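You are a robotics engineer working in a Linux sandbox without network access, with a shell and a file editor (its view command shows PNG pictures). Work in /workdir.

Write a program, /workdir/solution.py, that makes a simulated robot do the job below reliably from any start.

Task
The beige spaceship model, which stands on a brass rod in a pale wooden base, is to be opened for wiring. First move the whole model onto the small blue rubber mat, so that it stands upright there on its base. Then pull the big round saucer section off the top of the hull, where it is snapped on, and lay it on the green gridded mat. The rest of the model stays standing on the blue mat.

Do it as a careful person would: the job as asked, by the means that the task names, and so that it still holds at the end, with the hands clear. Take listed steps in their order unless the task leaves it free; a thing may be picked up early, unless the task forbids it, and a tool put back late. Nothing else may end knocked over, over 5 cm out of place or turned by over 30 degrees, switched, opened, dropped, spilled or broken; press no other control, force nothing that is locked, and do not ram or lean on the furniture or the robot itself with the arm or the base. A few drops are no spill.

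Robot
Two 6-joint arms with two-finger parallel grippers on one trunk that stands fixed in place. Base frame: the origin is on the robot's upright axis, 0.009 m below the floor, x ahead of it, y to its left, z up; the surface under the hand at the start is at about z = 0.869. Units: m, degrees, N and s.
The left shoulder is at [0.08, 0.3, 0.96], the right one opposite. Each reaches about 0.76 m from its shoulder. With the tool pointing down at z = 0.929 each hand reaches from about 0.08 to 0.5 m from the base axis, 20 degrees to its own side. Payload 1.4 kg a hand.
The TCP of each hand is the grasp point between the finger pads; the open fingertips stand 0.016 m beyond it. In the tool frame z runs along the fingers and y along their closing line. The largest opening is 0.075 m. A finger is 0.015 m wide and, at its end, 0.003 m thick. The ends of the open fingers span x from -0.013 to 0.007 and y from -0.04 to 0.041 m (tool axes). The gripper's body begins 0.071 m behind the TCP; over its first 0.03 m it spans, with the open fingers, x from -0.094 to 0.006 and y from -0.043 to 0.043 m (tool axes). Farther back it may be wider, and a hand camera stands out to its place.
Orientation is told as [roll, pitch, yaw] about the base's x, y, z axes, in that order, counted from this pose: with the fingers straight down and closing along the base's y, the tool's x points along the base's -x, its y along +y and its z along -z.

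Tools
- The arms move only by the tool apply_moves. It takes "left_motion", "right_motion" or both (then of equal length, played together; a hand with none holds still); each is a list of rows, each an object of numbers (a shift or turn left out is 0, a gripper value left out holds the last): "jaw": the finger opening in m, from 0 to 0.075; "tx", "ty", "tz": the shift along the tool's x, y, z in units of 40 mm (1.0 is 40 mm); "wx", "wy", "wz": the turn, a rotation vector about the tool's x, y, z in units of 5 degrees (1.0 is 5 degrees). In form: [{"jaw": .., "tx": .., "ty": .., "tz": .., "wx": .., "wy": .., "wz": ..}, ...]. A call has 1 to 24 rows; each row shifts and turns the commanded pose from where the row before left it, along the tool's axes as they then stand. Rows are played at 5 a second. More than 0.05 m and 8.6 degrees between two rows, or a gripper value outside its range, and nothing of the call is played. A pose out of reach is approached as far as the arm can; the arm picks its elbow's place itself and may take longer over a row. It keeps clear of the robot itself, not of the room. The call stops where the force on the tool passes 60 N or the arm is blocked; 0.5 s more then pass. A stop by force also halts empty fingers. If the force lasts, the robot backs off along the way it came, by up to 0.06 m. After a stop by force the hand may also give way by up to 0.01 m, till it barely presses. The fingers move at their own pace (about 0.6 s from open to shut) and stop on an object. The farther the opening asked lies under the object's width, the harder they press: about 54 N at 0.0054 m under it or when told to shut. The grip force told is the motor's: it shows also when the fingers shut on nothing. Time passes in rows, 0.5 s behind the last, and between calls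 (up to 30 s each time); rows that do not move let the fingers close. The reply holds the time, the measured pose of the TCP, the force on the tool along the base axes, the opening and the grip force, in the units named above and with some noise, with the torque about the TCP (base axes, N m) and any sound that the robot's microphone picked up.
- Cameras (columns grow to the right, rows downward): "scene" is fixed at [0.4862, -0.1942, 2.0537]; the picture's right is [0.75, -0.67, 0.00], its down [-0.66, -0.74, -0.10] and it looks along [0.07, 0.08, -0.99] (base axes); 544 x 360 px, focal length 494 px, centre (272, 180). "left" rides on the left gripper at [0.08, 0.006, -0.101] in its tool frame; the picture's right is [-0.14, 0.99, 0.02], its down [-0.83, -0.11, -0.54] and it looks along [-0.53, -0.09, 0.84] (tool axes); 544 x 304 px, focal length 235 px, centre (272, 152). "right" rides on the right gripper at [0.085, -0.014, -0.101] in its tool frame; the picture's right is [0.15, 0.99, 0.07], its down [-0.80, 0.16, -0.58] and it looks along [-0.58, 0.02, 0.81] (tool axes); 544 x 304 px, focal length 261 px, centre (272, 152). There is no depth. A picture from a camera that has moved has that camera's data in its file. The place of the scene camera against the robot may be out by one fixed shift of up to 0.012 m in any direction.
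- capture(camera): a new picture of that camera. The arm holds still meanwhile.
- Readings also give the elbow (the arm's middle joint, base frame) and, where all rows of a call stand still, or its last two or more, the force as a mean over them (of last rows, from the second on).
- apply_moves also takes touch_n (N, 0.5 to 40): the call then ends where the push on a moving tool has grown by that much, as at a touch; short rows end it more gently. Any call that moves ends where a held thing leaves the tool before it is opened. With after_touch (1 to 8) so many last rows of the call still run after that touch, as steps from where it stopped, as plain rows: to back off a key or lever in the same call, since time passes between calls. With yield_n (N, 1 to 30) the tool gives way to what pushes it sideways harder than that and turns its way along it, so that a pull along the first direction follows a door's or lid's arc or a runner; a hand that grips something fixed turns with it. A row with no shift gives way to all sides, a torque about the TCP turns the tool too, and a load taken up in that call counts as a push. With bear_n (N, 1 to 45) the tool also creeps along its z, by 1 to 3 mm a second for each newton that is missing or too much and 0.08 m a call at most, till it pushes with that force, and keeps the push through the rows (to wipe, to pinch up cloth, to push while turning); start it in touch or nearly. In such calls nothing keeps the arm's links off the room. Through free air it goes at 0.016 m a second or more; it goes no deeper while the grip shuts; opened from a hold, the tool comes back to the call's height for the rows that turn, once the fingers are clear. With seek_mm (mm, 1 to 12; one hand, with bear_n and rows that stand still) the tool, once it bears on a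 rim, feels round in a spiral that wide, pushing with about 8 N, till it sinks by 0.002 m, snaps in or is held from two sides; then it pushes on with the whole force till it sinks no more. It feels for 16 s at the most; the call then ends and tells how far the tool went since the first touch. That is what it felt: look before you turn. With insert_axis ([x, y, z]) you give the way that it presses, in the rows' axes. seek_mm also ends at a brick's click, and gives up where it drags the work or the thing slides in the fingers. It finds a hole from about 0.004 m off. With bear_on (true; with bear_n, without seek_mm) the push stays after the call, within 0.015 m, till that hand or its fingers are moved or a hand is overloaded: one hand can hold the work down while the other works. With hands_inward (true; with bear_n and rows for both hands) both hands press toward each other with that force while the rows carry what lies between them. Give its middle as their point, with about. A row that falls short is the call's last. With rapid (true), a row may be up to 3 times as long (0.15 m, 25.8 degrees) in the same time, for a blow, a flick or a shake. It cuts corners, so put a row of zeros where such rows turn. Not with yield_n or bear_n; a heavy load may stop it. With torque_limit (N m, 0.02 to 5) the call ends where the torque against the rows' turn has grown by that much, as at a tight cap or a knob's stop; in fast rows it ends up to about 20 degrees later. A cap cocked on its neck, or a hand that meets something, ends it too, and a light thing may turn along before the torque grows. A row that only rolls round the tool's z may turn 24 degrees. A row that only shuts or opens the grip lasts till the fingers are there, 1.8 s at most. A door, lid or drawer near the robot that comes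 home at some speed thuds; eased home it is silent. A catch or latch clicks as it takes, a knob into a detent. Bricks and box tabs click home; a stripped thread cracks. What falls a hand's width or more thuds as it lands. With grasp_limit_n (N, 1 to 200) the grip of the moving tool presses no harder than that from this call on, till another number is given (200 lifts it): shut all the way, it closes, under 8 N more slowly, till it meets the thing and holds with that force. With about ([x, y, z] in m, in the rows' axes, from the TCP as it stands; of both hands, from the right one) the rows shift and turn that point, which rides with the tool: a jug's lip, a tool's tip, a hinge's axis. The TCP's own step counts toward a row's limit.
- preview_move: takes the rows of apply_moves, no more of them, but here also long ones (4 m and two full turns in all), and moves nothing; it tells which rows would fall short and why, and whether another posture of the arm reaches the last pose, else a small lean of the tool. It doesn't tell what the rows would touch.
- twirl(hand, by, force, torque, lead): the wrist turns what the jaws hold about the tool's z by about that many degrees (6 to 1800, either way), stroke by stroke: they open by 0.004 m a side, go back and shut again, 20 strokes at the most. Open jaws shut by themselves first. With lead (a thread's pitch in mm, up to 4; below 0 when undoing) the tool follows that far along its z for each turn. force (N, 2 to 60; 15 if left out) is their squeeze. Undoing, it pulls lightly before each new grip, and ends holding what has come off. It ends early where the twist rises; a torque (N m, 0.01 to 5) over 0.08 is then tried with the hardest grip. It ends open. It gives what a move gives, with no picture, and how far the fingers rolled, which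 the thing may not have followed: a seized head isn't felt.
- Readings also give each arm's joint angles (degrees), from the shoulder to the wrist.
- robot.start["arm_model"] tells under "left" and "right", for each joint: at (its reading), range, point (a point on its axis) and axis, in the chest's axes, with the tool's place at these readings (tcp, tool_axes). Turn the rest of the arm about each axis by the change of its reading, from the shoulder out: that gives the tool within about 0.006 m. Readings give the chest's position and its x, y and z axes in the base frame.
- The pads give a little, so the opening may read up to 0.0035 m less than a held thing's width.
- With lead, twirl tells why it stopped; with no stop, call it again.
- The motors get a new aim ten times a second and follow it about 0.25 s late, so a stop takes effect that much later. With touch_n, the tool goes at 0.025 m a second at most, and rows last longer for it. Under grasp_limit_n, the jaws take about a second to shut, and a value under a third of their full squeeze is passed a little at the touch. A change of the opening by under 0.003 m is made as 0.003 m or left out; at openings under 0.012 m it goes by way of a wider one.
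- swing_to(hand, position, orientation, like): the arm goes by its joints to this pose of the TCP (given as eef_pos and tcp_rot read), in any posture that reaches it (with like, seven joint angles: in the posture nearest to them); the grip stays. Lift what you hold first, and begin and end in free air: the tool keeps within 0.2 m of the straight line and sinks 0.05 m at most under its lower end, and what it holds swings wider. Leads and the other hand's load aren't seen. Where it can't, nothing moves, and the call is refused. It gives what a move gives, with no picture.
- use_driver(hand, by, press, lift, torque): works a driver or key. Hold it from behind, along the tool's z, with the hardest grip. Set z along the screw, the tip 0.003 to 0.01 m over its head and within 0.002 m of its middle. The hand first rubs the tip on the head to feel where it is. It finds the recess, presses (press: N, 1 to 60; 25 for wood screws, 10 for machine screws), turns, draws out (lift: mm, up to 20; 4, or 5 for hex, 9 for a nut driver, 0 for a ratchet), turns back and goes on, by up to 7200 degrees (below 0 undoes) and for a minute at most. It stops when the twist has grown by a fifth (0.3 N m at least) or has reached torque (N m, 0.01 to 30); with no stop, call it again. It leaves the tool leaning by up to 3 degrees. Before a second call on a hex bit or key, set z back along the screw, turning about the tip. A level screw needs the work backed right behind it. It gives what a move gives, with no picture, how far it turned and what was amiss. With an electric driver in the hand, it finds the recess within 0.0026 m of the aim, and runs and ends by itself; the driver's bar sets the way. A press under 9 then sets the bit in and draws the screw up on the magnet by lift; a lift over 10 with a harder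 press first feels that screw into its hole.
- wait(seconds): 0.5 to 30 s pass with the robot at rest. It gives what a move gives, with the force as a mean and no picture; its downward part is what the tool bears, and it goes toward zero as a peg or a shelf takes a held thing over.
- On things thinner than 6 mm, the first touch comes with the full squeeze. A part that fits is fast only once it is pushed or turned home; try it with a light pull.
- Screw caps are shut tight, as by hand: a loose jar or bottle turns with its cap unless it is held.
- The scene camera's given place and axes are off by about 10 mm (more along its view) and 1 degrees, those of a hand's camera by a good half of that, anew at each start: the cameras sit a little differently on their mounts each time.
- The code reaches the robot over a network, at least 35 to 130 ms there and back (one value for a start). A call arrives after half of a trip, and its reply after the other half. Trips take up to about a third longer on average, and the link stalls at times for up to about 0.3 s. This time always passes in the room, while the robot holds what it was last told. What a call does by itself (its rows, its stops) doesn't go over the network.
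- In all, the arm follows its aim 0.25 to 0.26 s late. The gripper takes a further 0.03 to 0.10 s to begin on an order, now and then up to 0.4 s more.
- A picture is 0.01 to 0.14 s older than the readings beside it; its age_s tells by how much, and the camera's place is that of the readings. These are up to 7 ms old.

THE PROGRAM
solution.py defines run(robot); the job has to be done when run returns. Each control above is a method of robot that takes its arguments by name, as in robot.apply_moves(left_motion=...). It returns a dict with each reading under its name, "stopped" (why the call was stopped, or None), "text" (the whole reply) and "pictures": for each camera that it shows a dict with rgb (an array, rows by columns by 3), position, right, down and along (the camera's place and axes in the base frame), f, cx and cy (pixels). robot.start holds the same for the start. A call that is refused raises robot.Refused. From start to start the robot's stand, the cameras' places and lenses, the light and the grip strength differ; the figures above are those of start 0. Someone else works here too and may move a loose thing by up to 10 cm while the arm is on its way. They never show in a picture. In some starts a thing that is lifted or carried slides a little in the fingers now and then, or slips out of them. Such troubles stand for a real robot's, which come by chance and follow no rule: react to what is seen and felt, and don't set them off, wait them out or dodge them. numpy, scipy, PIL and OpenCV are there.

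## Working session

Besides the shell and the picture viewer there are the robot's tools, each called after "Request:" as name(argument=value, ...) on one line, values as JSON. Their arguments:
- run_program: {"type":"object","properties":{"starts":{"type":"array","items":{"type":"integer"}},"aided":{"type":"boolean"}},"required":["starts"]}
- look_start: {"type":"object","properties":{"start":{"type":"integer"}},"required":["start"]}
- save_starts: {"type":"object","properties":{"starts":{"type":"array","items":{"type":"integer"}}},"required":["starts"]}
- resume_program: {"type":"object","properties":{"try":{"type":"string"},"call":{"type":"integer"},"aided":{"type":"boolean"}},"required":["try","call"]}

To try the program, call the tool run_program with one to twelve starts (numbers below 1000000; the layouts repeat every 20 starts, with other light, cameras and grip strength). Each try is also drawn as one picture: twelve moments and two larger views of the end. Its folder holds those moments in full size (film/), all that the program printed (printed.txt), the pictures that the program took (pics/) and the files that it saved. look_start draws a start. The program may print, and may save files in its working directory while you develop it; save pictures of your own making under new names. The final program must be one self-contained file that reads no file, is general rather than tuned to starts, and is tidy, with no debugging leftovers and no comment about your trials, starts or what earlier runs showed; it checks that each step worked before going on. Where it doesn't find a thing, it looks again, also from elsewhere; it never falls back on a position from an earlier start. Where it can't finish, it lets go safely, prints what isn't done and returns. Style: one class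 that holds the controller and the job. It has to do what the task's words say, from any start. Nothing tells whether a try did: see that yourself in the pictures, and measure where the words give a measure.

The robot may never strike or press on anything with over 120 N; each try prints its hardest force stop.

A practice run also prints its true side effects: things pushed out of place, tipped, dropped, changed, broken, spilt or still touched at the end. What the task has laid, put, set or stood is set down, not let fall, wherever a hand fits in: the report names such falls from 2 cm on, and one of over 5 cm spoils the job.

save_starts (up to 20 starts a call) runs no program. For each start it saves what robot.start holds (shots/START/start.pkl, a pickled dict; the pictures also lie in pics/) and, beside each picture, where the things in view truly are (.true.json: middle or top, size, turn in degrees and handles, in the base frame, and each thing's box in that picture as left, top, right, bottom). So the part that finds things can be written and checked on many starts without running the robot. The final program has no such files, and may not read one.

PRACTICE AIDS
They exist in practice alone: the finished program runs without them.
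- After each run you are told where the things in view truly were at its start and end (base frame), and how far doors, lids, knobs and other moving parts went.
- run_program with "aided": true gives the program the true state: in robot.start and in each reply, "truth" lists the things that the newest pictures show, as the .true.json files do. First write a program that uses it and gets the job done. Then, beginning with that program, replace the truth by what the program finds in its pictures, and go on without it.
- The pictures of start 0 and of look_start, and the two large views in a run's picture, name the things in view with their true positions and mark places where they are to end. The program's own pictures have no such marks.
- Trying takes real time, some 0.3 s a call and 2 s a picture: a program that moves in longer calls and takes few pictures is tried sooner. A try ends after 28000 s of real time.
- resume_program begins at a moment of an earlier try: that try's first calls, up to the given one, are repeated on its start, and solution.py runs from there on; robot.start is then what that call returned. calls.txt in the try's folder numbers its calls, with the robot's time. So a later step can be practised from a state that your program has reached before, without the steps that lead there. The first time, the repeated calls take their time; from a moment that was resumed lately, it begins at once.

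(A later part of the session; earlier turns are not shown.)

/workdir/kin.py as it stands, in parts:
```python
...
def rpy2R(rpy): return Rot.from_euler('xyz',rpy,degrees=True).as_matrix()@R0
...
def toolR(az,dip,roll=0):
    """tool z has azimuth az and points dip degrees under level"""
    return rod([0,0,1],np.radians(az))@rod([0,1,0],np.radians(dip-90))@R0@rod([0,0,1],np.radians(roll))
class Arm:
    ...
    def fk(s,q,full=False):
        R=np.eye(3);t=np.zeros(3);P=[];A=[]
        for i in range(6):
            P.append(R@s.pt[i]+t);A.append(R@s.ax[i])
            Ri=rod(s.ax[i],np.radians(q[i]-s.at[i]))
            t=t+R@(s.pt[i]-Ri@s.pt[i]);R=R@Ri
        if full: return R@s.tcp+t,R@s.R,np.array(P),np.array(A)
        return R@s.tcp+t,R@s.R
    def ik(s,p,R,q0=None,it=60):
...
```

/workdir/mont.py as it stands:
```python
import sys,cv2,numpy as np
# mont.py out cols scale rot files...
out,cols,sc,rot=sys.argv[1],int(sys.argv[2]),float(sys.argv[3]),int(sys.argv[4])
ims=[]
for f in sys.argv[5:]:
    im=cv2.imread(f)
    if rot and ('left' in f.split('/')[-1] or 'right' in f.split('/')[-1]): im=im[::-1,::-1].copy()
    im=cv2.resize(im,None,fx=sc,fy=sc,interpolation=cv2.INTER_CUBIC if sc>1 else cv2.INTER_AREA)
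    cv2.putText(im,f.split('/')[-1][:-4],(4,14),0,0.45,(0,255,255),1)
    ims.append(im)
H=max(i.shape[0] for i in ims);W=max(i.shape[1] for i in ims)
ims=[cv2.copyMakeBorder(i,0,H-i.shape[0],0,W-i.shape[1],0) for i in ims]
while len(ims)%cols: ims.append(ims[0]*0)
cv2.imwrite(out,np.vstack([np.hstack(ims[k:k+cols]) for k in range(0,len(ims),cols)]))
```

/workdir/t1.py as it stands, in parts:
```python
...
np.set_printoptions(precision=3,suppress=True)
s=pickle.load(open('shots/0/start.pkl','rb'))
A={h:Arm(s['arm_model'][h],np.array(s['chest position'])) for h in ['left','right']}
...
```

View /workdir/v/m.png

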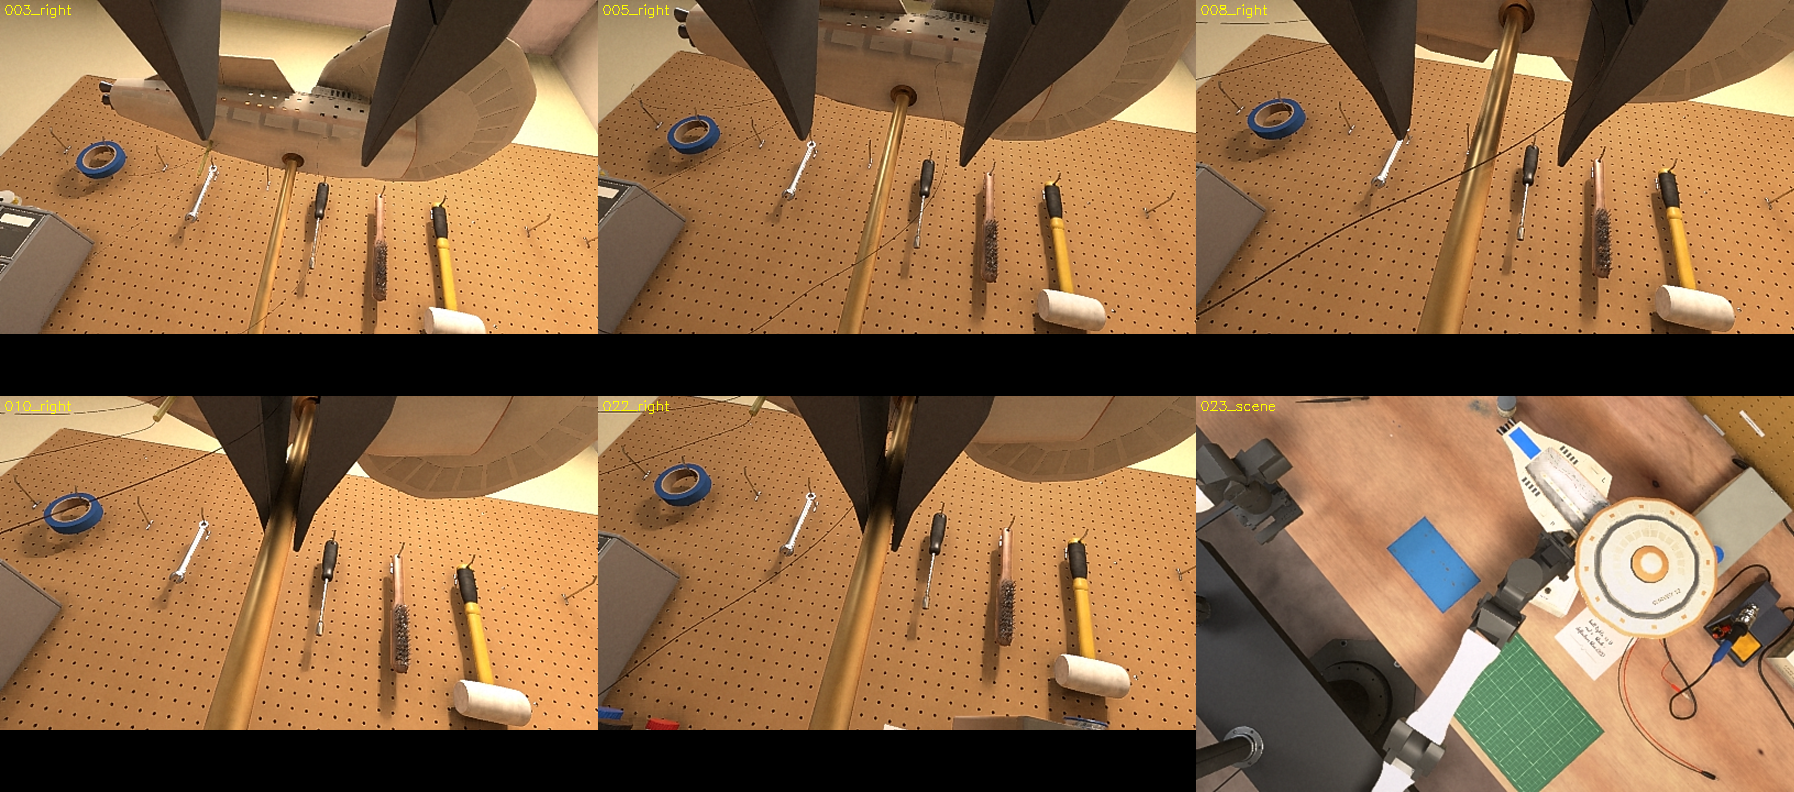

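```bash
cd /workdir; cat > exp.py <<'EOF'
KJ=np.array([80,80,80,10,10,10.])
class X:
    def __init__(s,robot):
        np.set_printoptions(precision=3,suppress=True,linewidth=200)
        s.robot=robot; s.r=robot.start
        s.A={h:Arm(s.r['arm_model'][h],np.array(s.r['chest position'])) for h in ['left','right']}
        s.q={h:s.A[h].at.copy() for h in s.A}      # wanted joints
        s.qc={h:s.A[h].at.copy() for h in s.A}     # commanded joints
        s.bias={h:np.zeros(6) for h in s.A}
        s.W={h:np.zeros(6) for h in s.A}
    def pose(s,h): return np.array(s.r[h+'_eef_pos']),rpy2R(s.r[h+'_tcp_rot'])
    def aim(s,h): return s.A[h].fk(s.q[h])
    def J(s,h,q):
        pp,RR,P,A=s.A[h].fk(q,True)
        return np.vstack([np.cross(A,pp-P).T,A.T])
    def qm(s,h): return s.A[h].ik(*s.pose(h),np.array(s.r[h+'_joint angles'])[[0,1,3,4,5,6]])[0]
    def show(s,tag,*hs):
        for h in hs:
            p,R=s.pose(h);z=R[:,2]
            az=np.degrees(np.arctan2(z[1],z[0]));dip=-np.degrees(np.arcsin(z[2]))
            roll=np.degrees(Rot.from_matrix(toolR(az,dip).T@R).as_rotvec()[2])
            F=s.r.get(h+'_mean force',s.r[h+'_ft_force']);q=s.qm(h)
            tau=-s.J(h,q).T@np.r_[F,s.r[h+'_torque']]
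            print(f"{tag:6s} t={s.r['time']} {h[0]} {p} e{np.round((p-s.aim(h)[0])*1000)} az{az:.1f} dip{dip:.1f} ro{roll:.1f} F{np.round(F,1)} T{s.r[h+'_torque']} w{s.r[h+'_grip_width']} {s.r['stopped'] or ''}"+(f"\n        dq{np.round(s.qc[h]-q,1)} tau{np.round(tau,2)}" if s.verbose else ''))
        for l in s.r['text'].split('\n'):
            if not l.startswith(('left_','right_','time','chest')) and 'joints allow' not in l: print('    >',l)
    verbose=False
    def rows(s,h,qs):
        out=[];p0,Ra=s.A[h].fk(s.qc[h])
        for q in qs:
            p,R=s.A[h].fk(q)
            out.append(dict(zip(['tx','ty','tz','wx','wy','wz'],map(float,np.r_[Ra.T@(p-p0)/0.04,np.degrees(Rot.from_matrix(Ra.T@R).as_rotvec())/5]))))
            p0,Ra=p,R
        s.qc[h]=qs[-1]
        return out
    def play(s,h,qs,W=None,tag='go',jaw=None,**k):
        W0=s.W[h];W=W0 if W is None else np.r_[W,np.zeros(6-len(W))]
        qc=[q+s.bias[h]+np.degrees(s.J(h,q).T@(W0+(W-W0)*(i+1)/len(qs))/KJ) for i,q in enumerate(qs)]
        rows=s.rows(h,qc)+[{'tx':0}]*3
        if jaw is not None: rows[0]['jaw']=jaw
        s.q[h]=qs[-1];s.W[h]=W
        for i in range(0,len(rows),24): s.r=s.robot.apply_moves(**{h+'_motion':rows[i:i+24]},**k)
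        s.show(tag,h)
    def go(s,h,p,R=None,v=0.02,n=1,w=4,**k):
        p0,Ra=s.aim(h);p=np.array(p,float);R=Ra if R is None else R
        rv=Rot.from_matrix(Ra.T@R).as_rotvec()
        n=int(max(n,np.ceil(np.linalg.norm(p-p0)/v),np.ceil(np.degrees(np.linalg.norm(rv))/w)))
        q=s.q[h];qs=[]
        for t in np.arange(1,n+1)/n:
            q,e=s.A[h].ik(p0+(p-p0)*t,Ra@Rot.from_rotvec(rv*t).as_matrix(),q);qs.append(q)
            if e>0.002: print('IK!',t,e,q)
        s.play(h,qs,**k)
    def by(s,h,d,**k): s.go(h,s.aim(h)[0]+d,**k)
    def trim(s,h,g=1.0):
        s.bias[h]+=g*(s.q[h]-s.qm(h));s.play(h,[s.q[h]],tag='trim')
    def jaw(s,h,w,**k):
        s.r=s.robot.apply_moves(**{h+'_motion':[{'jaw':w}]+[{'tx':0}]*3},**k);s.show('jaw',h)
    def swing(s,h,p,R):
        q,e=s.A[h].ik(np.array(p),R,s.q[h]);q0=s.q[h];n=int(np.abs(q-q0).sum()/8)+1
        if e>0.002: print('IK!',e,q)
        n=max(n,int(np.abs(q-q0)[:3].max()/3)+1)
        s.play(h,[q0+(q-q0)*t for t in np.arange(1,n+1)/n],tag='swing')
    def cap(s,c):
        r=s.robot.capture(camera=c);s.T={}
        for t in r.get('truth',[]):
            s.T[t['name']]=t
        print('    T',c,*[(t['centre'],t['yaw'],t['tilt'],t['foot_top_z']) for n,t in sorted(s.T.items(),reverse=True) if n in('spaceship model','saucer section')])
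        return r
def u(az): return np.array([np.cos(np.radians(az)),np.sin(np.radians(az)),0])
EOF
cat kin.py exp.py > solution.py; cat >> solution.py <<'EOF'
def run(robot):
    x=X(robot);x.verbose=True
    x.by('right',[0,0,0.1])
    g=np.array([0.7466,-0.1555,0.869+0.2]);R=toolR(2,0)
    x.swing('right',g-0.12*u(2),R)
    x.go('right',g-0.05*u(2),R);x.trim('right')
    x.go('right',g+0.018*u(2),R,v=0.01);x.trim('right')
    x.jaw('right',0.0)
    for i in range(1,8):
        x.by('right',[0,0,0.001],n=4,W=[0,0,2*i,-0.05*i,0,0])
        if i>3: x.cap('scene')
        if x.pose('right')[0][2]>g[2]+0.03: break
    x.trim('right');x.cap('scene')
    x.by('right',[0,0,0.02],v=0.005);x.cap('scene')
    x.by('right',[0,0,0.02],v=0.005)
    x.cap('right');x.cap('scene')
    x.by('right',[0,0,-0.015],v=0.005);x.cap('scene')
    x.go('right',np.array([0.533,0.021,g[2]+0.032])+0.018*u(42),toolR(42,0),v=0.012);x.cap('scene');x.trim('right');x.cap('right')
    for i in range(6):
        x.by('right',[0,0,-0.008],v=0.004);x.cap('scene')
EOF
```

```text
(no output)
```

Request:
run_program(starts=[0], aided=true)

```text
start 0: the program ran to its end; ended at 56 s after 41 calls; force stops 0; side effects: model is still touched; loop wire is still touched; picture: runs/005_start0/film.png
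truly, at the start (base frame, m): spaceship model middle [0.744, -0.099, 1.041], turned -90.0 degrees; soldering mat top [0.525, 0.029, 0.872], turned -84.0 degrees; green work mat middle [0.452, -0.34, 0.87], turned -90.0 degrees; soft dusting brush middle [0.6, 0.474, 0.873], turned -38.0 degrees; silicone soldering mat middle [0.525, 0.029, 0.871], turned -90.0 degrees; wiring note middle [0.72, -0.333, 0.869], its own corners [[0.619, -0.269, 0.869], [0.621, -0.399, 0.869], [0.821, -0.397, 0.869], [0.819, -0.267, 0.869]], 100% lying open; black lead middle [0.691, -0.485, 0.872]; red lead middle [0.693, -0.496, 0.872]
truly, at the end (base frame, m): spaceship model middle [0.491, 0.065, 1.047], turned -50.0 degrees; fine enamelled wire middle [0.471, 0.057, 1.056]; fine yellow wire middle [0.44, 0.134, 1.124]; saucer section middle [0.599, -0.059, 1.242], turned -50.0 degrees; strip of masking tape middle [0.42, 0.157, 1.215], turned -50.0 degrees; soft dusting brush middle [0.6, 0.474, 0.873], turned -38.0 degrees; grey paint lid middle [0.887, 0.194, 0.913], turned -79.0 degrees; grey paint pot middle [0.887, 0.194, 0.892], turned -79.0 degrees; clamp lever middle [0.881, -0.132, 0.874], turned to -0.0 degrees (shut 0.0, open 42.0); green work mat middle [0.452, -0.34, 0.87], turned -90.0 degrees; small spring clamp middle [0.901, -0.119, 0.874], turned -51.0 degrees
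truly, parts that move: red rocker switch turns from -12 (shut) to 12 (open) degrees: -12 at the start, -12 to -12 on the way, -12 at the end; heat dial turns from 0 (shut) to 270 (open) degrees: 0 at the start, 0 to 0 on the way, 0 at the end; clamp lever turns from 0 (shut) to 42 (open) degrees: -0 at the start, -0 to -0 on the way, -0 at the end
548 0.036 1.109] e[2. 3. 8.] az41.7 dip-0.7 ro0.1 F[ 5.3  3.  -5.2] T[0.09, 0.03, -0.02] w0.0084 
        dq[-0.1 -3.4 -1.4 -9.2 -0.3 -0.5] tau[ 0.34 -3.84 -1.88 -0.96 -0.23 -0.03]
    T scene ([0.499, 0.068, 1.076], -51.0, 1, [0.901, 1.251]) ([0.61, -0.055, 1.27], -51.0, 1, [1.238, 1.302])
trim   t=43.9 r [0.546 0.034 1.101] e[0. 1. 0.] az42.0 dip-0.1 ro0.2 F[ 6.4  4.3 -5. ] T[0.08, 0.07, -0.02] w0.0084 
        dq[-0.1 -3.5 -1.3 -9.2 -0.4 -0.7] tau[ 0.07 -3.96 -1.61 -0.88 -0.2  -0.06]
    T right ([0.495, 0.067, 1.068], -50.0, 1, [0.892, 1.244]) ([0.609, -0.054, 1.262], -50.0, 1, [1.229, 1.295])
go     t=45.8 r [0.546 0.033 1.097] e[-1.  0.  4.] az42.0 dip-0.4 ro0.1 F[ 3.4  2.4 -4.6] T[0.06, 0.07, -0.02] w0.0084 
        dq[-0.1 -3.1 -1.2 -9.3 -0.4 -0.7] tau[-0.02 -3.23 -1.78 -0.95 -0.1  -0.07]
    T scene ([0.494, 0.067, 1.064], -50.0, 1, [0.889, 1.239]) ([0.607, -0.055, 1.258], -50.0, 1, [1.226, 1.291])
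go     t=47.7 r [0.545 0.033 1.094] e[-1. -0.  9.] az42.0 dip-0.8 ro0.1 F[ 1.3  1.4 -4.7] T[0.09, 0.1, -0.03] w0.0084 
        dq[-0.1 -2.6 -1.1 -9.4 -0.4 -0.7] tau[-0.22 -2.93 -2.05 -1.07 -0.   -0.14]
    T scene ([0.493, 0.066, 1.061], -50.0, 1, [0.885, 1.236]) ([0.605, -0.056, 1.255], -50.0, 1, [1.223, 1.288])
go     t=49.6 r [0.543 0.032 1.089] e[-3. -1. 12.] az42.1 dip-1.2 ro-0.0 F[ 1.6  1.6 -3.6] T[0.06, 0.09, -0.06] w0.0084 
        dq[-0.1 -2.1 -1.5 -9.2 -0.2 -0.7] tau[-0.2  -2.38 -1.5  -0.82 -0.04 -0.11]
    T scene ([0.492, 0.066, 1.056], -50.0, 1, [0.88, 1.233]) ([0.603, -0.057, 1.251], -50.0, 1, [1.218, 1.284])
go     t=51.6 r [0.542 0.031 1.086] e[-4. -2. 17.] az42.0 dip-1.8 ro-0.1 F[ 1.   0.9 -2.9] T[0.09, 0.07, -0.02] w0.0084 
        dq[-0.1 -1.5 -1.5 -9.  -0.4 -0.7] tau[-0.1  -1.81 -1.24 -0.66 -0.02 -0.11]
    T scene ([0.491, 0.065, 1.054], -50.0, 1, [0.876, 1.231]) ([0.6, -0.059, 1.248], -50.0, 1, [1.214, 1.283])
go     t=53.5 r [0.542 0.031 1.079] e[-4. -2. 18.] az42.1 dip-1.7 ro-0.1 F[ 0.2  0.5 -1.9] T[-0.11, 0.32, 0.01] w0.0084 
        dq[-0.1 -1.4 -1.4 -9.4 -0.3 -0.7] tau[-0.18 -1.45 -1.17 -0.77  0.05 -0.14]
    T scene ([0.491, 0.065, 1.047], -50.0, 1, [0.869, 1.224]) ([0.6, -0.059, 1.242], -50.0, 1, [1.207, 1.276])
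go     t=55.4 r [0.542 0.031 1.079] e[-4. -2. 26.] az42.1 dip-2.8 ro-0.3 F[-0.8 -0.4 -1.4] T[-0.09, 0.33, -0.08] w0.0084 
        dq[-0.1 -0.9 -1.2 -8.9 -0.3 -0.7] tau[ 0.03 -0.99 -1.09 -0.68 -0.05 -0.16]
    T scene ([0.491, 0.065, 1.047], -50.0, 2, [0.869, 1.225]) ([0.599, -0.059, 1.242], -50.0, 2, [1.207, 1.277])
```

```bash
cd /workdir; head -c 4500 $(ls -d runs/* | tail -1)/printed.txt
```

```text
go     t=2.2 r [ 0.305 -0.302  0.98 ] e[-1. -0. -4.] az-149.1 dip89.4 ro-149.0 F[ 0.1  0.2 -2.1] T[0.02, -0.04, 0.0] w0.075 
        dq[ 0.  -0.3 -0.7  0.4  0.  -0. ] tau[-0.04 -0.43 -0.37  0.16  0.05 -0.01]
swing  t=8.4 r [ 0.624 -0.161  1.075] e[-3. -1.  6.] az2.2 dip-0.1 ro0.2 F[-0.  -0.7  1.8] T[-0.03, 0.05, 0.03] w0.075 
        dq[ 0.1  1.  -0.1 -0.9  0.3 -0.2] tau[ 0.37  0.96  0.74  0.34 -0.09  0.06]
go     t=10.4 r [ 0.693 -0.156  1.073] e[-4.  1.  4.] az1.9 dip-0.6 ro0.3 F[-6.9 -1.5 -1.2] T[0.06, -0.06, -0.05] w0.075 
        dq[-0.2  0.9 -1.1  0.8 -0.3 -0.1] tau[ 0.01  0.12 -1.23 -0.5  -0.26 -0.  ]
trim   t=11.8 r [ 0.698 -0.157  1.069] e[ 1.  0. -0.] az1.9 dip-0.1 ro0.2 F[-7.  -1.5 -1.2] T[0.0, -0.05, -0.02] w0.075 
        dq[-0.2  0.6 -0.9  1.  -0.4 -0.3] tau[-0.02  0.09 -1.28 -0.54 -0.23  0.06]
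go     t=14.4 r [ 0.765 -0.155  1.069] e[ 0. -1.  0.] az2.1 dip0.1 ro0.1 F[-9.1 -2.3 -1.4] T[0.05, -0.05, -0.01] w0.075 
        dq[-0.1  1.  -1.1  0.7 -0.1 -0.2] tau[ 0.31  0.09 -1.11 -0.69 -0.33  0.04]
trim   t=15.8 r [ 0.766 -0.155  1.07 ] e[ 1. -1.  1.] az2.1 dip-0.1 ro0.1 F[-10.1  -2.5  -1.4] T[0.06, -0.05, -0.03] w0.075 
        dq[-0.   0.6 -0.3  0.3  0.1 -0.3] tau[ 0.33  0.2  -1.14 -0.73 -0.38  0.03]
jaw    t=17.5 r [ 0.766 -0.157  1.071] e[ 2. -2.  2.] az1.8 dip-0.1 ro0.4 F[-4.6 -0.8 -0.3] T[0.07, -0.05, -0.12] w0.0084 
        dq[ 0.1  0.5  0.1  0.1 -0.1 -0.6] tau[ 0.04  0.36 -0.32 -0.22 -0.23 -0.04]
go     t=19.6 r [ 0.766 -0.156  1.072] e[ 2. -1.  2.] az1.8 dip-0.3 ro0.4 F[-5.8 -1.3 -3.4] T[0.24, -0.19, 0.02] w0.0084 
        dq[ 0.  -0.4 -0.8 -2.3 -0.2 -0.9] tau[ 0.04 -1.46 -1.69 -0.81 -0.16 -0.19]
go     t=21.5 r [ 0.766 -0.157  1.073] e[ 2. -2.  3.] az1.8 dip-0.5 ro0.5 F[-6.7 -1.5 -5.6] T[0.24, -0.22, -0.02] w0.0084 
        dq[ 0.1 -1.4 -1.7 -4.6 -0.1 -1.2] tau[ 0.13 -2.86 -2.76 -1.34 -0.24 -0.17]
go     t=23.5 r [ 0.766 -0.156  1.075] e[ 2. -1.  3.] az2.0 dip-0.6 ro0.3 F[-3.3 -0.9 -6.4] T[0.18, -0.1, 0.0] w0.0084 
        dq[ 0.  -2.2 -2.6 -6.9  0.  -1.3] tau[ 0.16 -3.92 -3.13 -1.51 -0.14 -0.14]
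go     t=25.5 r [ 0.767 -0.158  1.083] e[ 3. -3. 10.] az2.0 dip-1.9 ro-0.1 F[-2.7 -0.2 -8.1] T[0.07, -0.04, 0.01] w0.0084 
        dq[ 0.2 -3.2 -2.9 -8.7  0.2 -0.9] tau[-0.28 -5.27 -3.99 -1.96 -0.01 -0.07]
    T scene ([0.746, -0.099, 1.048], -90.0, 1, [0.871, 1.225]) ([0.749, -0.265, 1.242], -90.0, 1, [1.208, 1.276])
go     t=27.6 r [ 0.768 -0.158  1.1  ] e[ 4. -3. 26.] az2.0 dip-4.8 ro-0.0 F[-0.9 -0.  -9.2] T[0.09, 0.02, -0.01] w0.0084 
        dq[ 0.2 -4.1 -3.1 -8.9  0.2 -0.6] tau[-0.08 -6.3  -4.52 -2.21 -0.05 -0.09]
    T scene ([0.749, -0.099, 1.063], -90.0, 4, [0.881, 1.245]) ([0.742, -0.266, 1.257], -90.0, 4, [1.217, 1.296])
trim   t=29.1 r [ 0.767 -0.156  1.09 ] e[ 2. -1. 16.] az1.9 dip-2.9 ro0.2 F[ 5.4  1.4 -6.8] T[0.09, -0.14, 0.04] w0.0084 
        dq[ 0.3 -4.1 -2.2 -6.9  0.2 -0.2] tau[-0.25 -5.31 -3.   -1.28  0.23 -0.14]
    T scene ([0.747, -0.1, 1.054], -90.0, 2, [0.876, 1.233]) ([0.745, -0.266, 1.248], -90.0, 2, [1.212, 1.284])
go     t=31.4 r [ 0.765 -0.155  1.105] e[ 1. -1. 11.] az1.9 dip-2.2 ro0.1 F[-3.2 -1.2 -9.6] T[0.08, -0.21, 0.0] w0.0084 
        dq[ 0.2 -3.8 -3.2 -6.9  0.2 -0.2] tau[ 0.39 -5.98 -4.52 -2.18 -0.2  -0.02]
    T scene ([0.745, -0.1, 1.07], -90.0, 2, [0.892, 1.247]) ([0.746, -0.266, 1.264], -90.0, 2, [1.229, 1.298])
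go     t=33.7 r [ 0.763 -0.156  1.131] e[-2. -1. 17.] az1.9 dip-2.7 ro0.2 F[-5.1 -1.6 -9.5] T[0.08, -0.21, 0.03] w0.0084 
        dq[ 0.2 -2.9 -3.8 -6.6  0.1 -0.2] tau[ 0.33 -5.49 -4.34 -2.21 -0.22 -0.01]
    T right ([0.743, -0.1, 1.096], -90.0, 2, [0.918, 1.274]) ([0.742, -0.266, 1.29], -90.0, 2, [1.254, 1.325])
    T scene ([0.743, -0.1, 1.096], -90.0, 2, [0.918, 1.274]) ([0.742, -0.266, 1.29], -90.0, 2, [1.254, 1.325])
go     t=35.7 r [ 0.763 -0.156  1.115] e[-1. -1. 16.] az1.9 dip-1.7 ro-0.0 F[ 6.3  1.4 -4.9] T[0.04, -0.01, -0.01] w0.0084 
        dq[ 0.2 -3.6 -2.1 -8.7  0.1 -0.2] tau[-0.06 -4.41 -2.35 -0.91  0.18 -0.09]
    T scene ([0.743, -0.1, 1.079], -90.0, 1, [0.902, 1.256]) ([0.746, -0.265, 1.274], -90.0, 1, [1.24, 1.307])
go     t=42.4 r [0.548 0.036 1.109] e[2. 3. 8.] az41.7 dip-0.7 ro0.1 F[ 5.3  3.  -5.2] T[0.09, 0.03, -0.02] w0.0084 
        dq[-0.1 -3.4 -1.4 -9.2 -0.3 -0.5] tau[ 0.34 -3.84 -1.88 -0.96 -0.23 -0.03]
    T scene ([0.499, 0.068, 1.076], -51.0, 1, [0.901, 1.251]) ([0.61, -0.055, 1.27], -51.0, 1, [1.238, 1.302])
trim   t=43.9 r [0.546 0.034 1.101] e[0. 1. 0.] az42.0 dip-0.1 ro0.2 F[ 6.4  4.3 -5. ] T[0.08, 0.07, -0.02] w0.0084 
   
```

```bash
cd /workdir; cat kin.py exp.py > solution.py; cat >> solution.py <<'EOF'
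def run(robot):
    x=X(robot)
    x.by('right',[0,0,0.1]);x.by('left',[0,0,0.1])
    g=np.array([0.7466,-0.1555,0.869+0.2]);R=toolR(2,0)
    x.swing('right',g-0.12*u(2),R)
    x.go('right',g-0.05*u(2),R);x.trim('right')
    x.go('right',g+0.018*u(2),R,v=0.01)
    x.jaw('right',0.0)
    x.by('right',[0,0,0.002],n=8,W=[0,0,7,-0.1,0,0])
    x.by('right',[0,0,0.025],v=0.005)
    x.go('right',np.array([0.533,0.021,g[2]+0.022])+0.018*u(42),toolR(42,0),v=0.012)
    x.by('right',[0,0,-0.017],v=0.004)
    x.by('right',[0,0,0],n=8,W=[0,0,0]);x.cap('scene')
    x.jaw('right',0.075)
    x.by('right',-0.12*u(42));x.cap('scene');x.cap('right')
    x.by('right',-0.08*u(42))
    x.swing('right',[0.44,-0.14,1.245],toolR(24,0,90));x.trim('right');x.cap('right')
    x.go('right',[0.42,-0.06,1.245],toolR(40,0,90));x.trim('right');x.cap('right')
    x.go('right',[0.44,-0.14,1.245],toolR(24,0,90))
    x.swing('left',np.array([0.533,0.021,1.02])-0.12*u(-20),toolR(-20,0));x.trim('left');x.cap('left');x.cap('scene')
EOF
```

```text
(no output)
```

Request:
run_program(starts=[0], aided=true)

```text
start 0: the program ran to its end; ended at 66 s after 33 calls; force stops 0; side effects: loop wire is still touched; picture: runs/006_start0/film.png
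truly, at the start (base frame, m): spaceship model middle [0.744, -0.099, 1.041], turned -90.0 degrees; soldering mat top [0.525, 0.029, 0.872], turned -84.0 degrees; green work mat middle [0.452, -0.34, 0.87], turned -90.0 degrees; soft dusting brush middle [0.6, 0.474, 0.873], turned -38.0 degrees; silicone soldering mat middle [0.525, 0.029, 0.871], turned -90.0 degrees; wiring note middle [0.72, -0.333, 0.869], its own corners [[0.619, -0.269, 0.869], [0.621, -0.399, 0.869], [0.821, -0.397, 0.869], [0.819, -0.267, 0.869]], 100% lying open; black lead middle [0.691, -0.485, 0.872]; red lead middle [0.693, -0.496, 0.872]
truly, at the end (base frame, m): spaceship model middle [0.501, 0.065, 1.046], turned -51.0 degrees; fine enamelled wire middle [0.443, 0.018, 1.094]; silicone soldering mat middle [0.525, 0.029, 0.871], turned -90.0 degrees; saucer section middle [0.612, -0.06, 1.238], turned -51.0 degrees; strip of masking tape middle [0.435, 0.158, 1.217], turned -51.0 degrees; green work mat middle [0.452, -0.34, 0.87], turned -90.0 degrees
truly, parts that move: red rocker switch turns from -12 (shut) to 12 (open) degrees: -12 at the start, -12 to -12 on the way, -12 at the end; heat dial turns from 0 (shut) to 270 (open) degrees: 0 at the start, 0 to 0 on the way, 0 at the end; clamp lever turns from 0 (shut) to 42 (open) degrees: -0 at the start, -0 to -0 on the way, -0 at the end
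] T[0.12, -0.15, -0.04] w0.0087 
go     t=23.6 r [ 0.766 -0.157  1.107] e[ 2. -2. 11.] az1.9 dip-1.8 ro0.4 F[-11.   -2.6  -9.8] T[0.15, -0.18, -0.05] w0.0087 
go     t=30.3 r [0.553 0.036 1.088] e[ 7.  3. -3.] az42.0 dip0.0 ro0.0 F[ 4.9  3.3 -5.3] T[0.06, 0.04, -0.02] w0.0087 
go     t=32.5 r [0.55  0.034 1.079] e[4. 1. 5.] az42.0 dip-0.7 ro-0.1 F[ 3.2  2.1 -4.4] T[0.09, 0.11, -0.04] w0.0087 
go     t=35.3 r [0.551 0.032 1.074] e[ 5. -1.  0.] az41.5 dip0.0 ro0.8 F[ 0.2 -0.2  0.3] T[0.31, -0.11, -0.06] w0.0087 
    T scene ([0.501, 0.065, 1.046], -51.0, 0, [0.873, 1.22]) ([0.614, -0.06, 1.238], -51.0, 0, [1.207, 1.269])
jaw    t=37.8 r [0.551 0.033 1.074] e[ 5. -0.  0.] az41.4 dip0.0 ro0.9 F[ 0.1 -0.1  0. ] T[0.04, 0.01, 0.02] w0.075 
go     t=40.2 r [ 0.461 -0.045  1.07 ] e[ 4.  2. -4.] az41.9 dip0.9 ro0.7 F[3.5 2.8 0.4] T[0.01, 0.04, -0.05] w0.075 
    T scene ([0.501, 0.065, 1.046], -51.0, 0, [0.873, 1.219]) ([0.612, -0.06, 1.238], -51.0, 0, [1.208, 1.269])
    T right ([0.501, 0.065, 1.046], -51.0, 0, [0.873, 1.219]) ([0.612, -0.06, 1.238], -51.0, 0, [1.208, 1.269])
go     t=42.7 r [ 0.401 -0.1    1.078] e[4. 1. 4.] az41.9 dip-0.2 ro0.3 F[3.1 1.8 0.3] T[0.04, -0.06, -0.04] w0.075 
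swing  t=48.9 r [ 0.44  -0.138  1.243] e[ 0.  2. -2.] az24.4 dip0.3 ro89.8 F[-2.2 -0.3 -2. ] T[-0.03, -0.07, 0.04] w0.075 
trim   t=50.2 r [ 0.441 -0.141  1.244] e[ 1. -0. -1.] az24.1 dip0.4 ro89.9 F[-2.3  0.6 -3.3] T[-0.03, -0.09, -0.03] w0.075 
    T right ([0.501, 0.065, 1.046], -51.0, 0, [0.873, 1.219]) ([0.612, -0.06, 1.238], -51.0, 0, [1.208, 1.269])
go     t=52.5 r [ 0.425 -0.062  1.24 ] e[ 5. -2. -5.] az39.3 dip0.8 ro90.5 F[-3.1 -2.  -2.5] T[-0.04, 0.06, -0.03] w0.075 
trim   t=53.9 r [ 0.422 -0.06   1.242] e[ 3. -0. -3.] az40.1 dip0.6 ro90.4 F[-0.5 -0.6 -2.4] T[0.0, 0.06, -0.03] w0.075 
    T right ([0.501, 0.065, 1.046], -51.0, 0, [0.873, 1.219]) ([0.612, -0.06, 1.238], -51.0, 0, [1.208, 1.269])
go     t=56.2 r [ 0.44  -0.138  1.25 ] e[0. 2. 5.] az24.8 dip-0.6 ro89.9 F[2.2 0.9 2. ] T[0.05, -0.13, 0.06] w0.075 
swing  t=64.2 l [0.422 0.062 1.017] e[ 1.  0. -3.] az-20.2 dip0.6 ro-0.0 F[ 3.4 -2.4 -1.1] T[0.01, 0.06, -0.04] w0.075 
trim   t=65.6 l [0.42  0.062 1.022] e[ 0. -0.  2.] az-19.7 dip-0.2 ro-0.2 F[ 1.5 -0.1 -0.4] T[-0.05, 0.07, -0.04] w0.075 
    T left ([0.501, 0.065, 1.046], -51.0, 0, [0.873, 1.219]) ([0.612, -0.06, 1.238], -51.0, 0, [1.208, 1.269])
    T scene ([0.501, 0.065, 1.046], -51.0, 0, [0.873, 1.219]) ([0.612, -0.06, 1.238], -51.0, 0, [1.208, 1.269])
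```

```bash
cd /workdir; P=$(ls -d runs/* | tail -1)/pics; python3 mont.py v/m.png 2 1.5 1 $(ls $P/*.png | grep -v 000_ | grep -v scene) $(ls $P/*scene.png | tail -2)
```

```text
(no output)
```

View /workdir/v/m.png

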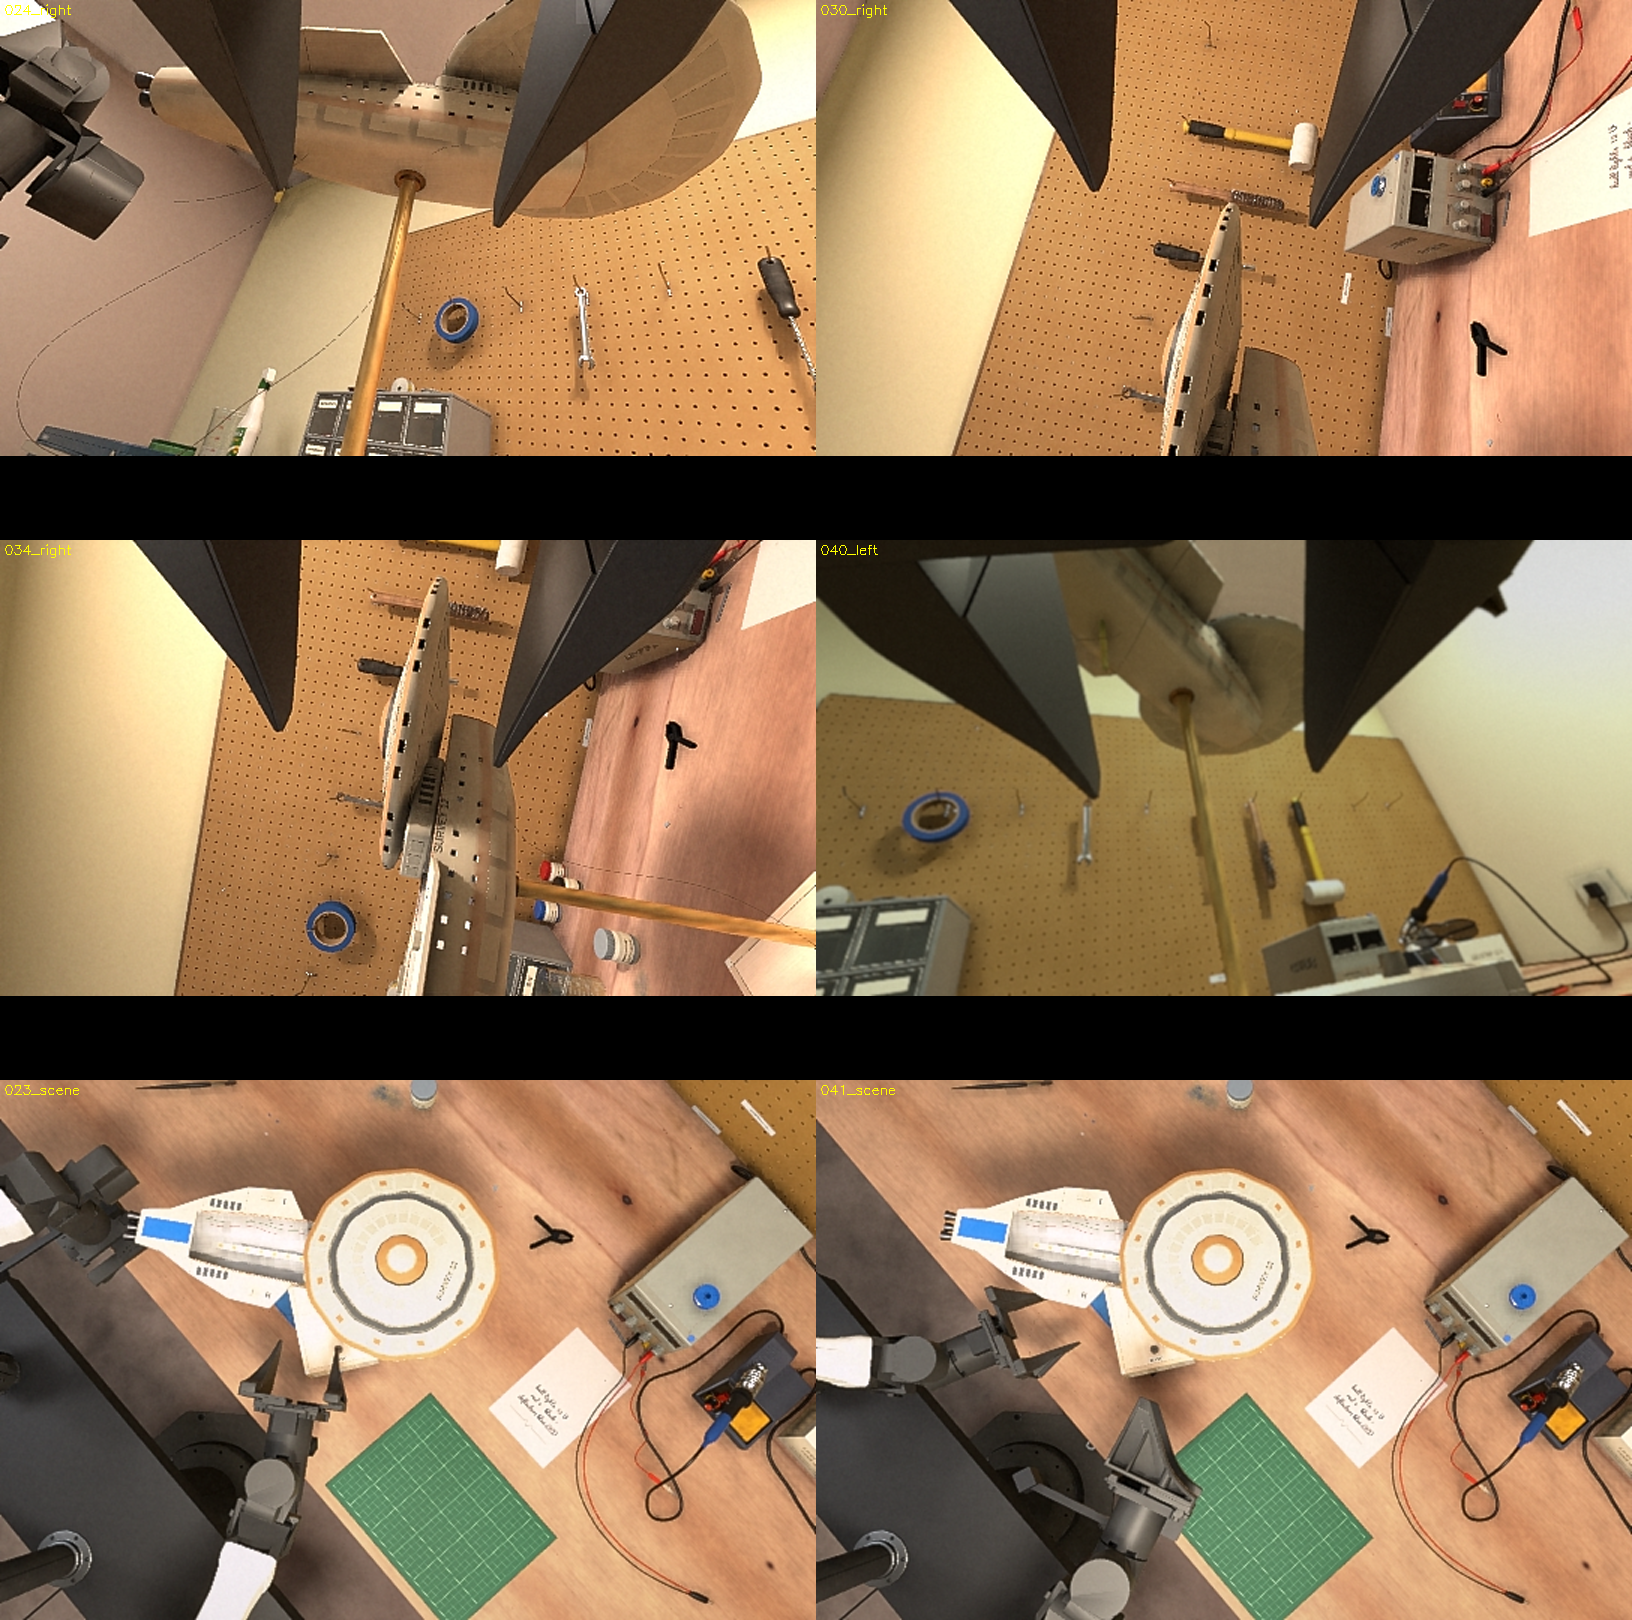

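```bash
cd /workdir; python3 - <<'EOF'
import pickle
s=pickle.load(open('shots/0/start.pkl','rb'))
t=open('exp.py').read()
t="AM="+repr(s['arm_model'])+"\n"+t.replace("s.r['arm_model'][h]","s.r.get('arm_model',AM)[h]").replace("{h:s.A[h].at.copy() for h in s.A}","{h:s.qm(h) for h in s.A}")
open('exp.py','w').write(t)
EOF
cat kin.py exp.py > solution.py; cat >> solution.py <<'EOF'
def run(robot):
    x=X(robot);print('arm_model' in robot.start)
    g=np.array([0.5386,0.0227,1.02])
    x.go('left',g-0.04*u(-20),toolR(-20,0));x.trim('left')
    x.go('left',g+0.02*u(-20),v=0.01);x.cap('left')
    x.jaw('left',0)
    c=np.array([0.612,-0.06,1.241])
    x.go('right',c-0.15*u(15),toolR(15,0,90));x.trim('right');x.cap('right')
    x.go('right',c-0.08*u(15),v=0.01);x.cap('right')
    x.jaw('right',0);x.cap('right');x.cap('scene')
    for F in range(2,26,2):
        x.by('left',[0,0,0],n=3,W=[0,0,-min(F,14)])
        x.by('right',[0,0,0],n=4,W=[0,0,F],tag=f'F{F}')
        x.cap('scene')
        if x.pose('right')[0][2]>c[2]+0.04: break
    x.cap('right')
EOF
```

```text
(no output)
```

Request:
resume_program(try="runs/006_start0", call=31, aided=true)

```text
start 0: the program ran to its end; ended at 90 s after 20 calls; force stops 0; side effects: saucer broken; bit~0/0 is still touched; model is still touched; loop wire is still touched; picture: runs/007_start0/film.png
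truly, at the start (base frame, m): spaceship model middle [0.744, -0.099, 1.041], turned -90.0 degrees; soldering mat top [0.525, 0.029, 0.872], turned -84.0 degrees; green work mat middle [0.452, -0.34, 0.87], turned -90.0 degrees; soft dusting brush middle [0.6, 0.474, 0.873], turned -38.0 degrees; silicone soldering mat middle [0.525, 0.029, 0.871], turned -90.0 degrees; wiring note middle [0.72, -0.333, 0.869], its own corners [[0.619, -0.269, 0.869], [0.621, -0.399, 0.869], [0.821, -0.397, 0.869], [0.819, -0.267, 0.869]], 100% lying open; black lead middle [0.691, -0.485, 0.872]; red lead middle [0.693, -0.496, 0.872]
truly, at the end (base frame, m): spaceship model middle [0.501, 0.064, 1.048], turned -50.0 degrees; deflector dish middle [0.604, -0.046, 1.195], turned -51.0 degrees; strip of masking tape middle [0.435, 0.154, 1.22], turned -50.0 degrees; clamp lever middle [0.881, -0.132, 0.874], turned to -0.0 degrees (shut 0.0, open 42.0); grey paint lid middle [0.887, 0.194, 0.913], turned -79.0 degrees; small spring clamp middle [0.901, -0.119, 0.874], turned -51.0 degrees; grey paint pot middle [0.887, 0.194, 0.892], turned -79.0 degrees; green work mat middle [0.452, -0.34, 0.87], turned -90.0 degrees; wiring note middle [0.72, -0.333, 0.869], its own corners [[0.619, -0.269, 0.869], [0.621, -0.399, 0.869], [0.821, -0.397, 0.869], [0.819, -0.267, 0.869]], 100% lying open; fine current knob middle [0.873, -0.285, 0.926], turned to 0.0 degrees (shut 0.0, open 300.0)
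truly, parts that move: red rocker switch turns from -12 (shut) to 12 (open) degrees: -12 at the start, -12 to -12 on the way, -12 at the end; heat dial turns from 0 (shut) to 270 (open) degrees: 0 at the start, 0 to 0 on the way, 0 at the end; fine current knob turns from 0 (shut) to 300 (open) degrees: 0 at the start, 0 to 0 on the way, 0 at the end; clamp lever turns from 0 (shut) to 42 (open) degrees: -0 at the start, -0 to -0 on the way, -0 at the end
True
go     t=67.8 l [0.495 0.036 1.022] e[-6. -1.  3.] az-20.0 dip-0.8 ro-0.0 F[-4.2  2.2  0.1] T[-0.07, -0.03, 0.01] w0.075 
trim   t=69.2 l [0.501 0.037 1.019] e[ 0.  1. -1.] az-19.8 dip-0.1 ro0.1 F[-4.7  2.5  0.3] T[-0.02, -0.04, 0.04] w0.075 
go     t=71.8 l [0.559 0.018 1.023] e[1. 2. 3.] az-19.8 dip-0.5 ro0.2 F[-4.7  2.5  0.2] T[-0.06, -0.02, 0.06] w0.075 
    T left ([0.501, 0.065, 1.046], -51.0, 0, [0.873, 1.219]) ([0.612, -0.06, 1.238], -51.0, 0, [1.208, 1.269])
jaw    t=74.1 l [0.56  0.017 1.025] e[3. 1. 5.] az-19.8 dip-0.3 ro-2.0 F[-3.4  2.1  0.2] T[-0.44, 0.14, -0.01] w0.0075 
go     t=75.9 r [ 0.466 -0.102  1.234] e[-2. -4. -6.] az15.0 dip0.9 ro89.9 F[-3.2 -1.9 -3.2] T[-0.03, 0.09, 0.05] w0.075 
trim   t=77.3 r [ 0.467 -0.1    1.243] e[-0. -1.  2.] az14.7 dip-0.2 ro90.1 F[-2.5 -2.2 -2.6] T[-0.01, 0.03, 0.05] w0.075 
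    T right ([0.5, 0.062, 1.049], -50.0, 1, [0.872, 1.226]) ([0.613, -0.067, 1.238], -50.0, 1, [1.204, 1.272])
go     t=80.2 r [ 0.531 -0.079  1.244] e[-3.  2.  3.] az14.4 dip0.0 ro90.1 F[-4.8 -1.4 -3. ] T[-0.04, 0.08, 0.0] w0.075 
    T right ([0.5, 0.062, 1.049], -50.0, 1, [0.872, 1.226]) ([0.613, -0.067, 1.238], -50.0, 1, [1.204, 1.272])
jaw    t=82.1 r [ 0.533 -0.08   1.242] e[-2.  1.  1.] az14.1 dip0.1 ro89.8 F[-2.8 -0.8 -1.2] T[-0.05, 0.07, -0.03] w0.0366 
    > heard: crash
    T right ([0.501, 0.063, 1.048], -50.0, 1, [0.873, 1.223])
    T scene ([0.501, 0.063, 1.048], -50.0, 1, [0.873, 1.223])
go     t=84.1 l [0.561 0.018 1.024] e[3. 2. 4.] az-19.6 dip-0.0 ro-2.6 F[-2.5  1.6  2.1] T[-0.46, -0.02, 0.01] w0.0075 
F2     t=86.1 r [ 0.532 -0.08   1.262] e[-3.  1. 21.] az14.4 dip-3.4 ro90.8 F[-1.3 -0.4 -2.5] T[-0.03, 0.04, 0.01] w0.0366 
    T scene ([0.501, 0.063, 1.048], -50.0, 1, [0.873, 1.223])
go     t=88.0 l [0.56  0.017 1.022] e[3. 1. 2.] az-19.6 dip0.1 ro-2.7 F[-0.8  0.4  4. ] T[-0.61, -0.03, -0.07] w0.0075 
F4     t=90.0 r [ 0.528 -0.081  1.282] e[-6. -0. 41.] az14.4 dip-7.0 ro91.6 F[ 0.8  0.3 -1.8] T[-0.05, 0.05, 0.03] w0.0366 
    T scene ([0.501, 0.064, 1.048], -50.0, 1, [0.873, 1.222])
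    T right ([0.501, 0.064, 1.048], -50.0, 1, [0.873, 1.222])
```

```bash
cd /workdir; D=$(ls -d runs/* | tail -1); head -c 1900 $D/printed.txt; P=$D/pics; python3 mont.py v/m.png 3 1.1 1 $(ls $P/*.png | grep -v 000_ | grep -v scene | tail -5) $(ls $P/*scene.png | tail -1)
```

```text
True
go     t=67.8 l [0.495 0.036 1.022] e[-6. -1.  3.] az-20.0 dip-0.8 ro-0.0 F[-4.2  2.2  0.1] T[-0.07, -0.03, 0.01] w0.075 
trim   t=69.2 l [0.501 0.037 1.019] e[ 0.  1. -1.] az-19.8 dip-0.1 ro0.1 F[-4.7  2.5  0.3] T[-0.02, -0.04, 0.04] w0.075 
go     t=71.8 l [0.559 0.018 1.023] e[1. 2. 3.] az-19.8 dip-0.5 ro0.2 F[-4.7  2.5  0.2] T[-0.06, -0.02, 0.06] w0.075 
    T left ([0.501, 0.065, 1.046], -51.0, 0, [0.873, 1.219]) ([0.612, -0.06, 1.238], -51.0, 0, [1.208, 1.269])
jaw    t=74.1 l [0.56  0.017 1.025] e[3. 1. 5.] az-19.8 dip-0.3 ro-2.0 F[-3.4  2.1  0.2] T[-0.44, 0.14, -0.01] w0.0075 
go     t=75.9 r [ 0.466 -0.102  1.234] e[-2. -4. -6.] az15.0 dip0.9 ro89.9 F[-3.2 -1.9 -3.2] T[-0.03, 0.09, 0.05] w0.075 
trim   t=77.3 r [ 0.467 -0.1    1.243] e[-0. -1.  2.] az14.7 dip-0.2 ro90.1 F[-2.5 -2.2 -2.6] T[-0.01, 0.03, 0.05] w0.075 
    T right ([0.5, 0.062, 1.049], -50.0, 1, [0.872, 1.226]) ([0.613, -0.067, 1.238], -50.0, 1, [1.204, 1.272])
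go     t=80.2 r [ 0.531 -0.079  1.244] e[-3.  2.  3.] az14.4 dip0.0 ro90.1 F[-4.8 -1.4 -3. ] T[-0.04, 0.08, 0.0] w0.075 
    T right ([0.5, 0.062, 1.049], -50.0, 1, [0.872, 1.226]) ([0.613, -0.067, 1.238], -50.0, 1, [1.204, 1.272])
jaw    t=82.1 r [ 0.533 -0.08   1.242] e[-2.  1.  1.] az14.1 dip0.1 ro89.8 F[-2.8 -0.8 -1.2] T[-0.05, 0.07, -0.03] w0.0366 
    > heard: crash
    T right ([0.501, 0.063, 1.048], -50.0, 1, [0.873, 1.223])
    T scene ([0.501, 0.063, 1.048], -50.0, 1, [0.873, 1.223])
go     t=84.1 l [0.561 0.018 1.024] e[3. 2. 4.] az-19.6 dip-0.0 ro-2.6 F[-2.5  1.6  2.1] T[-0.46, -0.02, 0.01] w0.0075 
F2     t=86.1 r [ 0.532 -0.08   1.262] e[-3.  1. 21.] az14.4 dip-3.4 ro90.8 F[-1.3 -0.4 -2.5] T[-0.03, 0.04, 0.01] w0.0366 
    T scene ([0.501, 0.063, 1.048], -50.0, 1, [0.873, 1.223])
go     t=88.0 l [0.56  0.017 1.022] e[3. 1. 2.] az-19.6 dip0.1 ro-2.7 F[-0.8  0.4  4. ] T[-0.61, -0.03, -0.07] w0.0075 
F4     t=90.0 r [ 0.52
```

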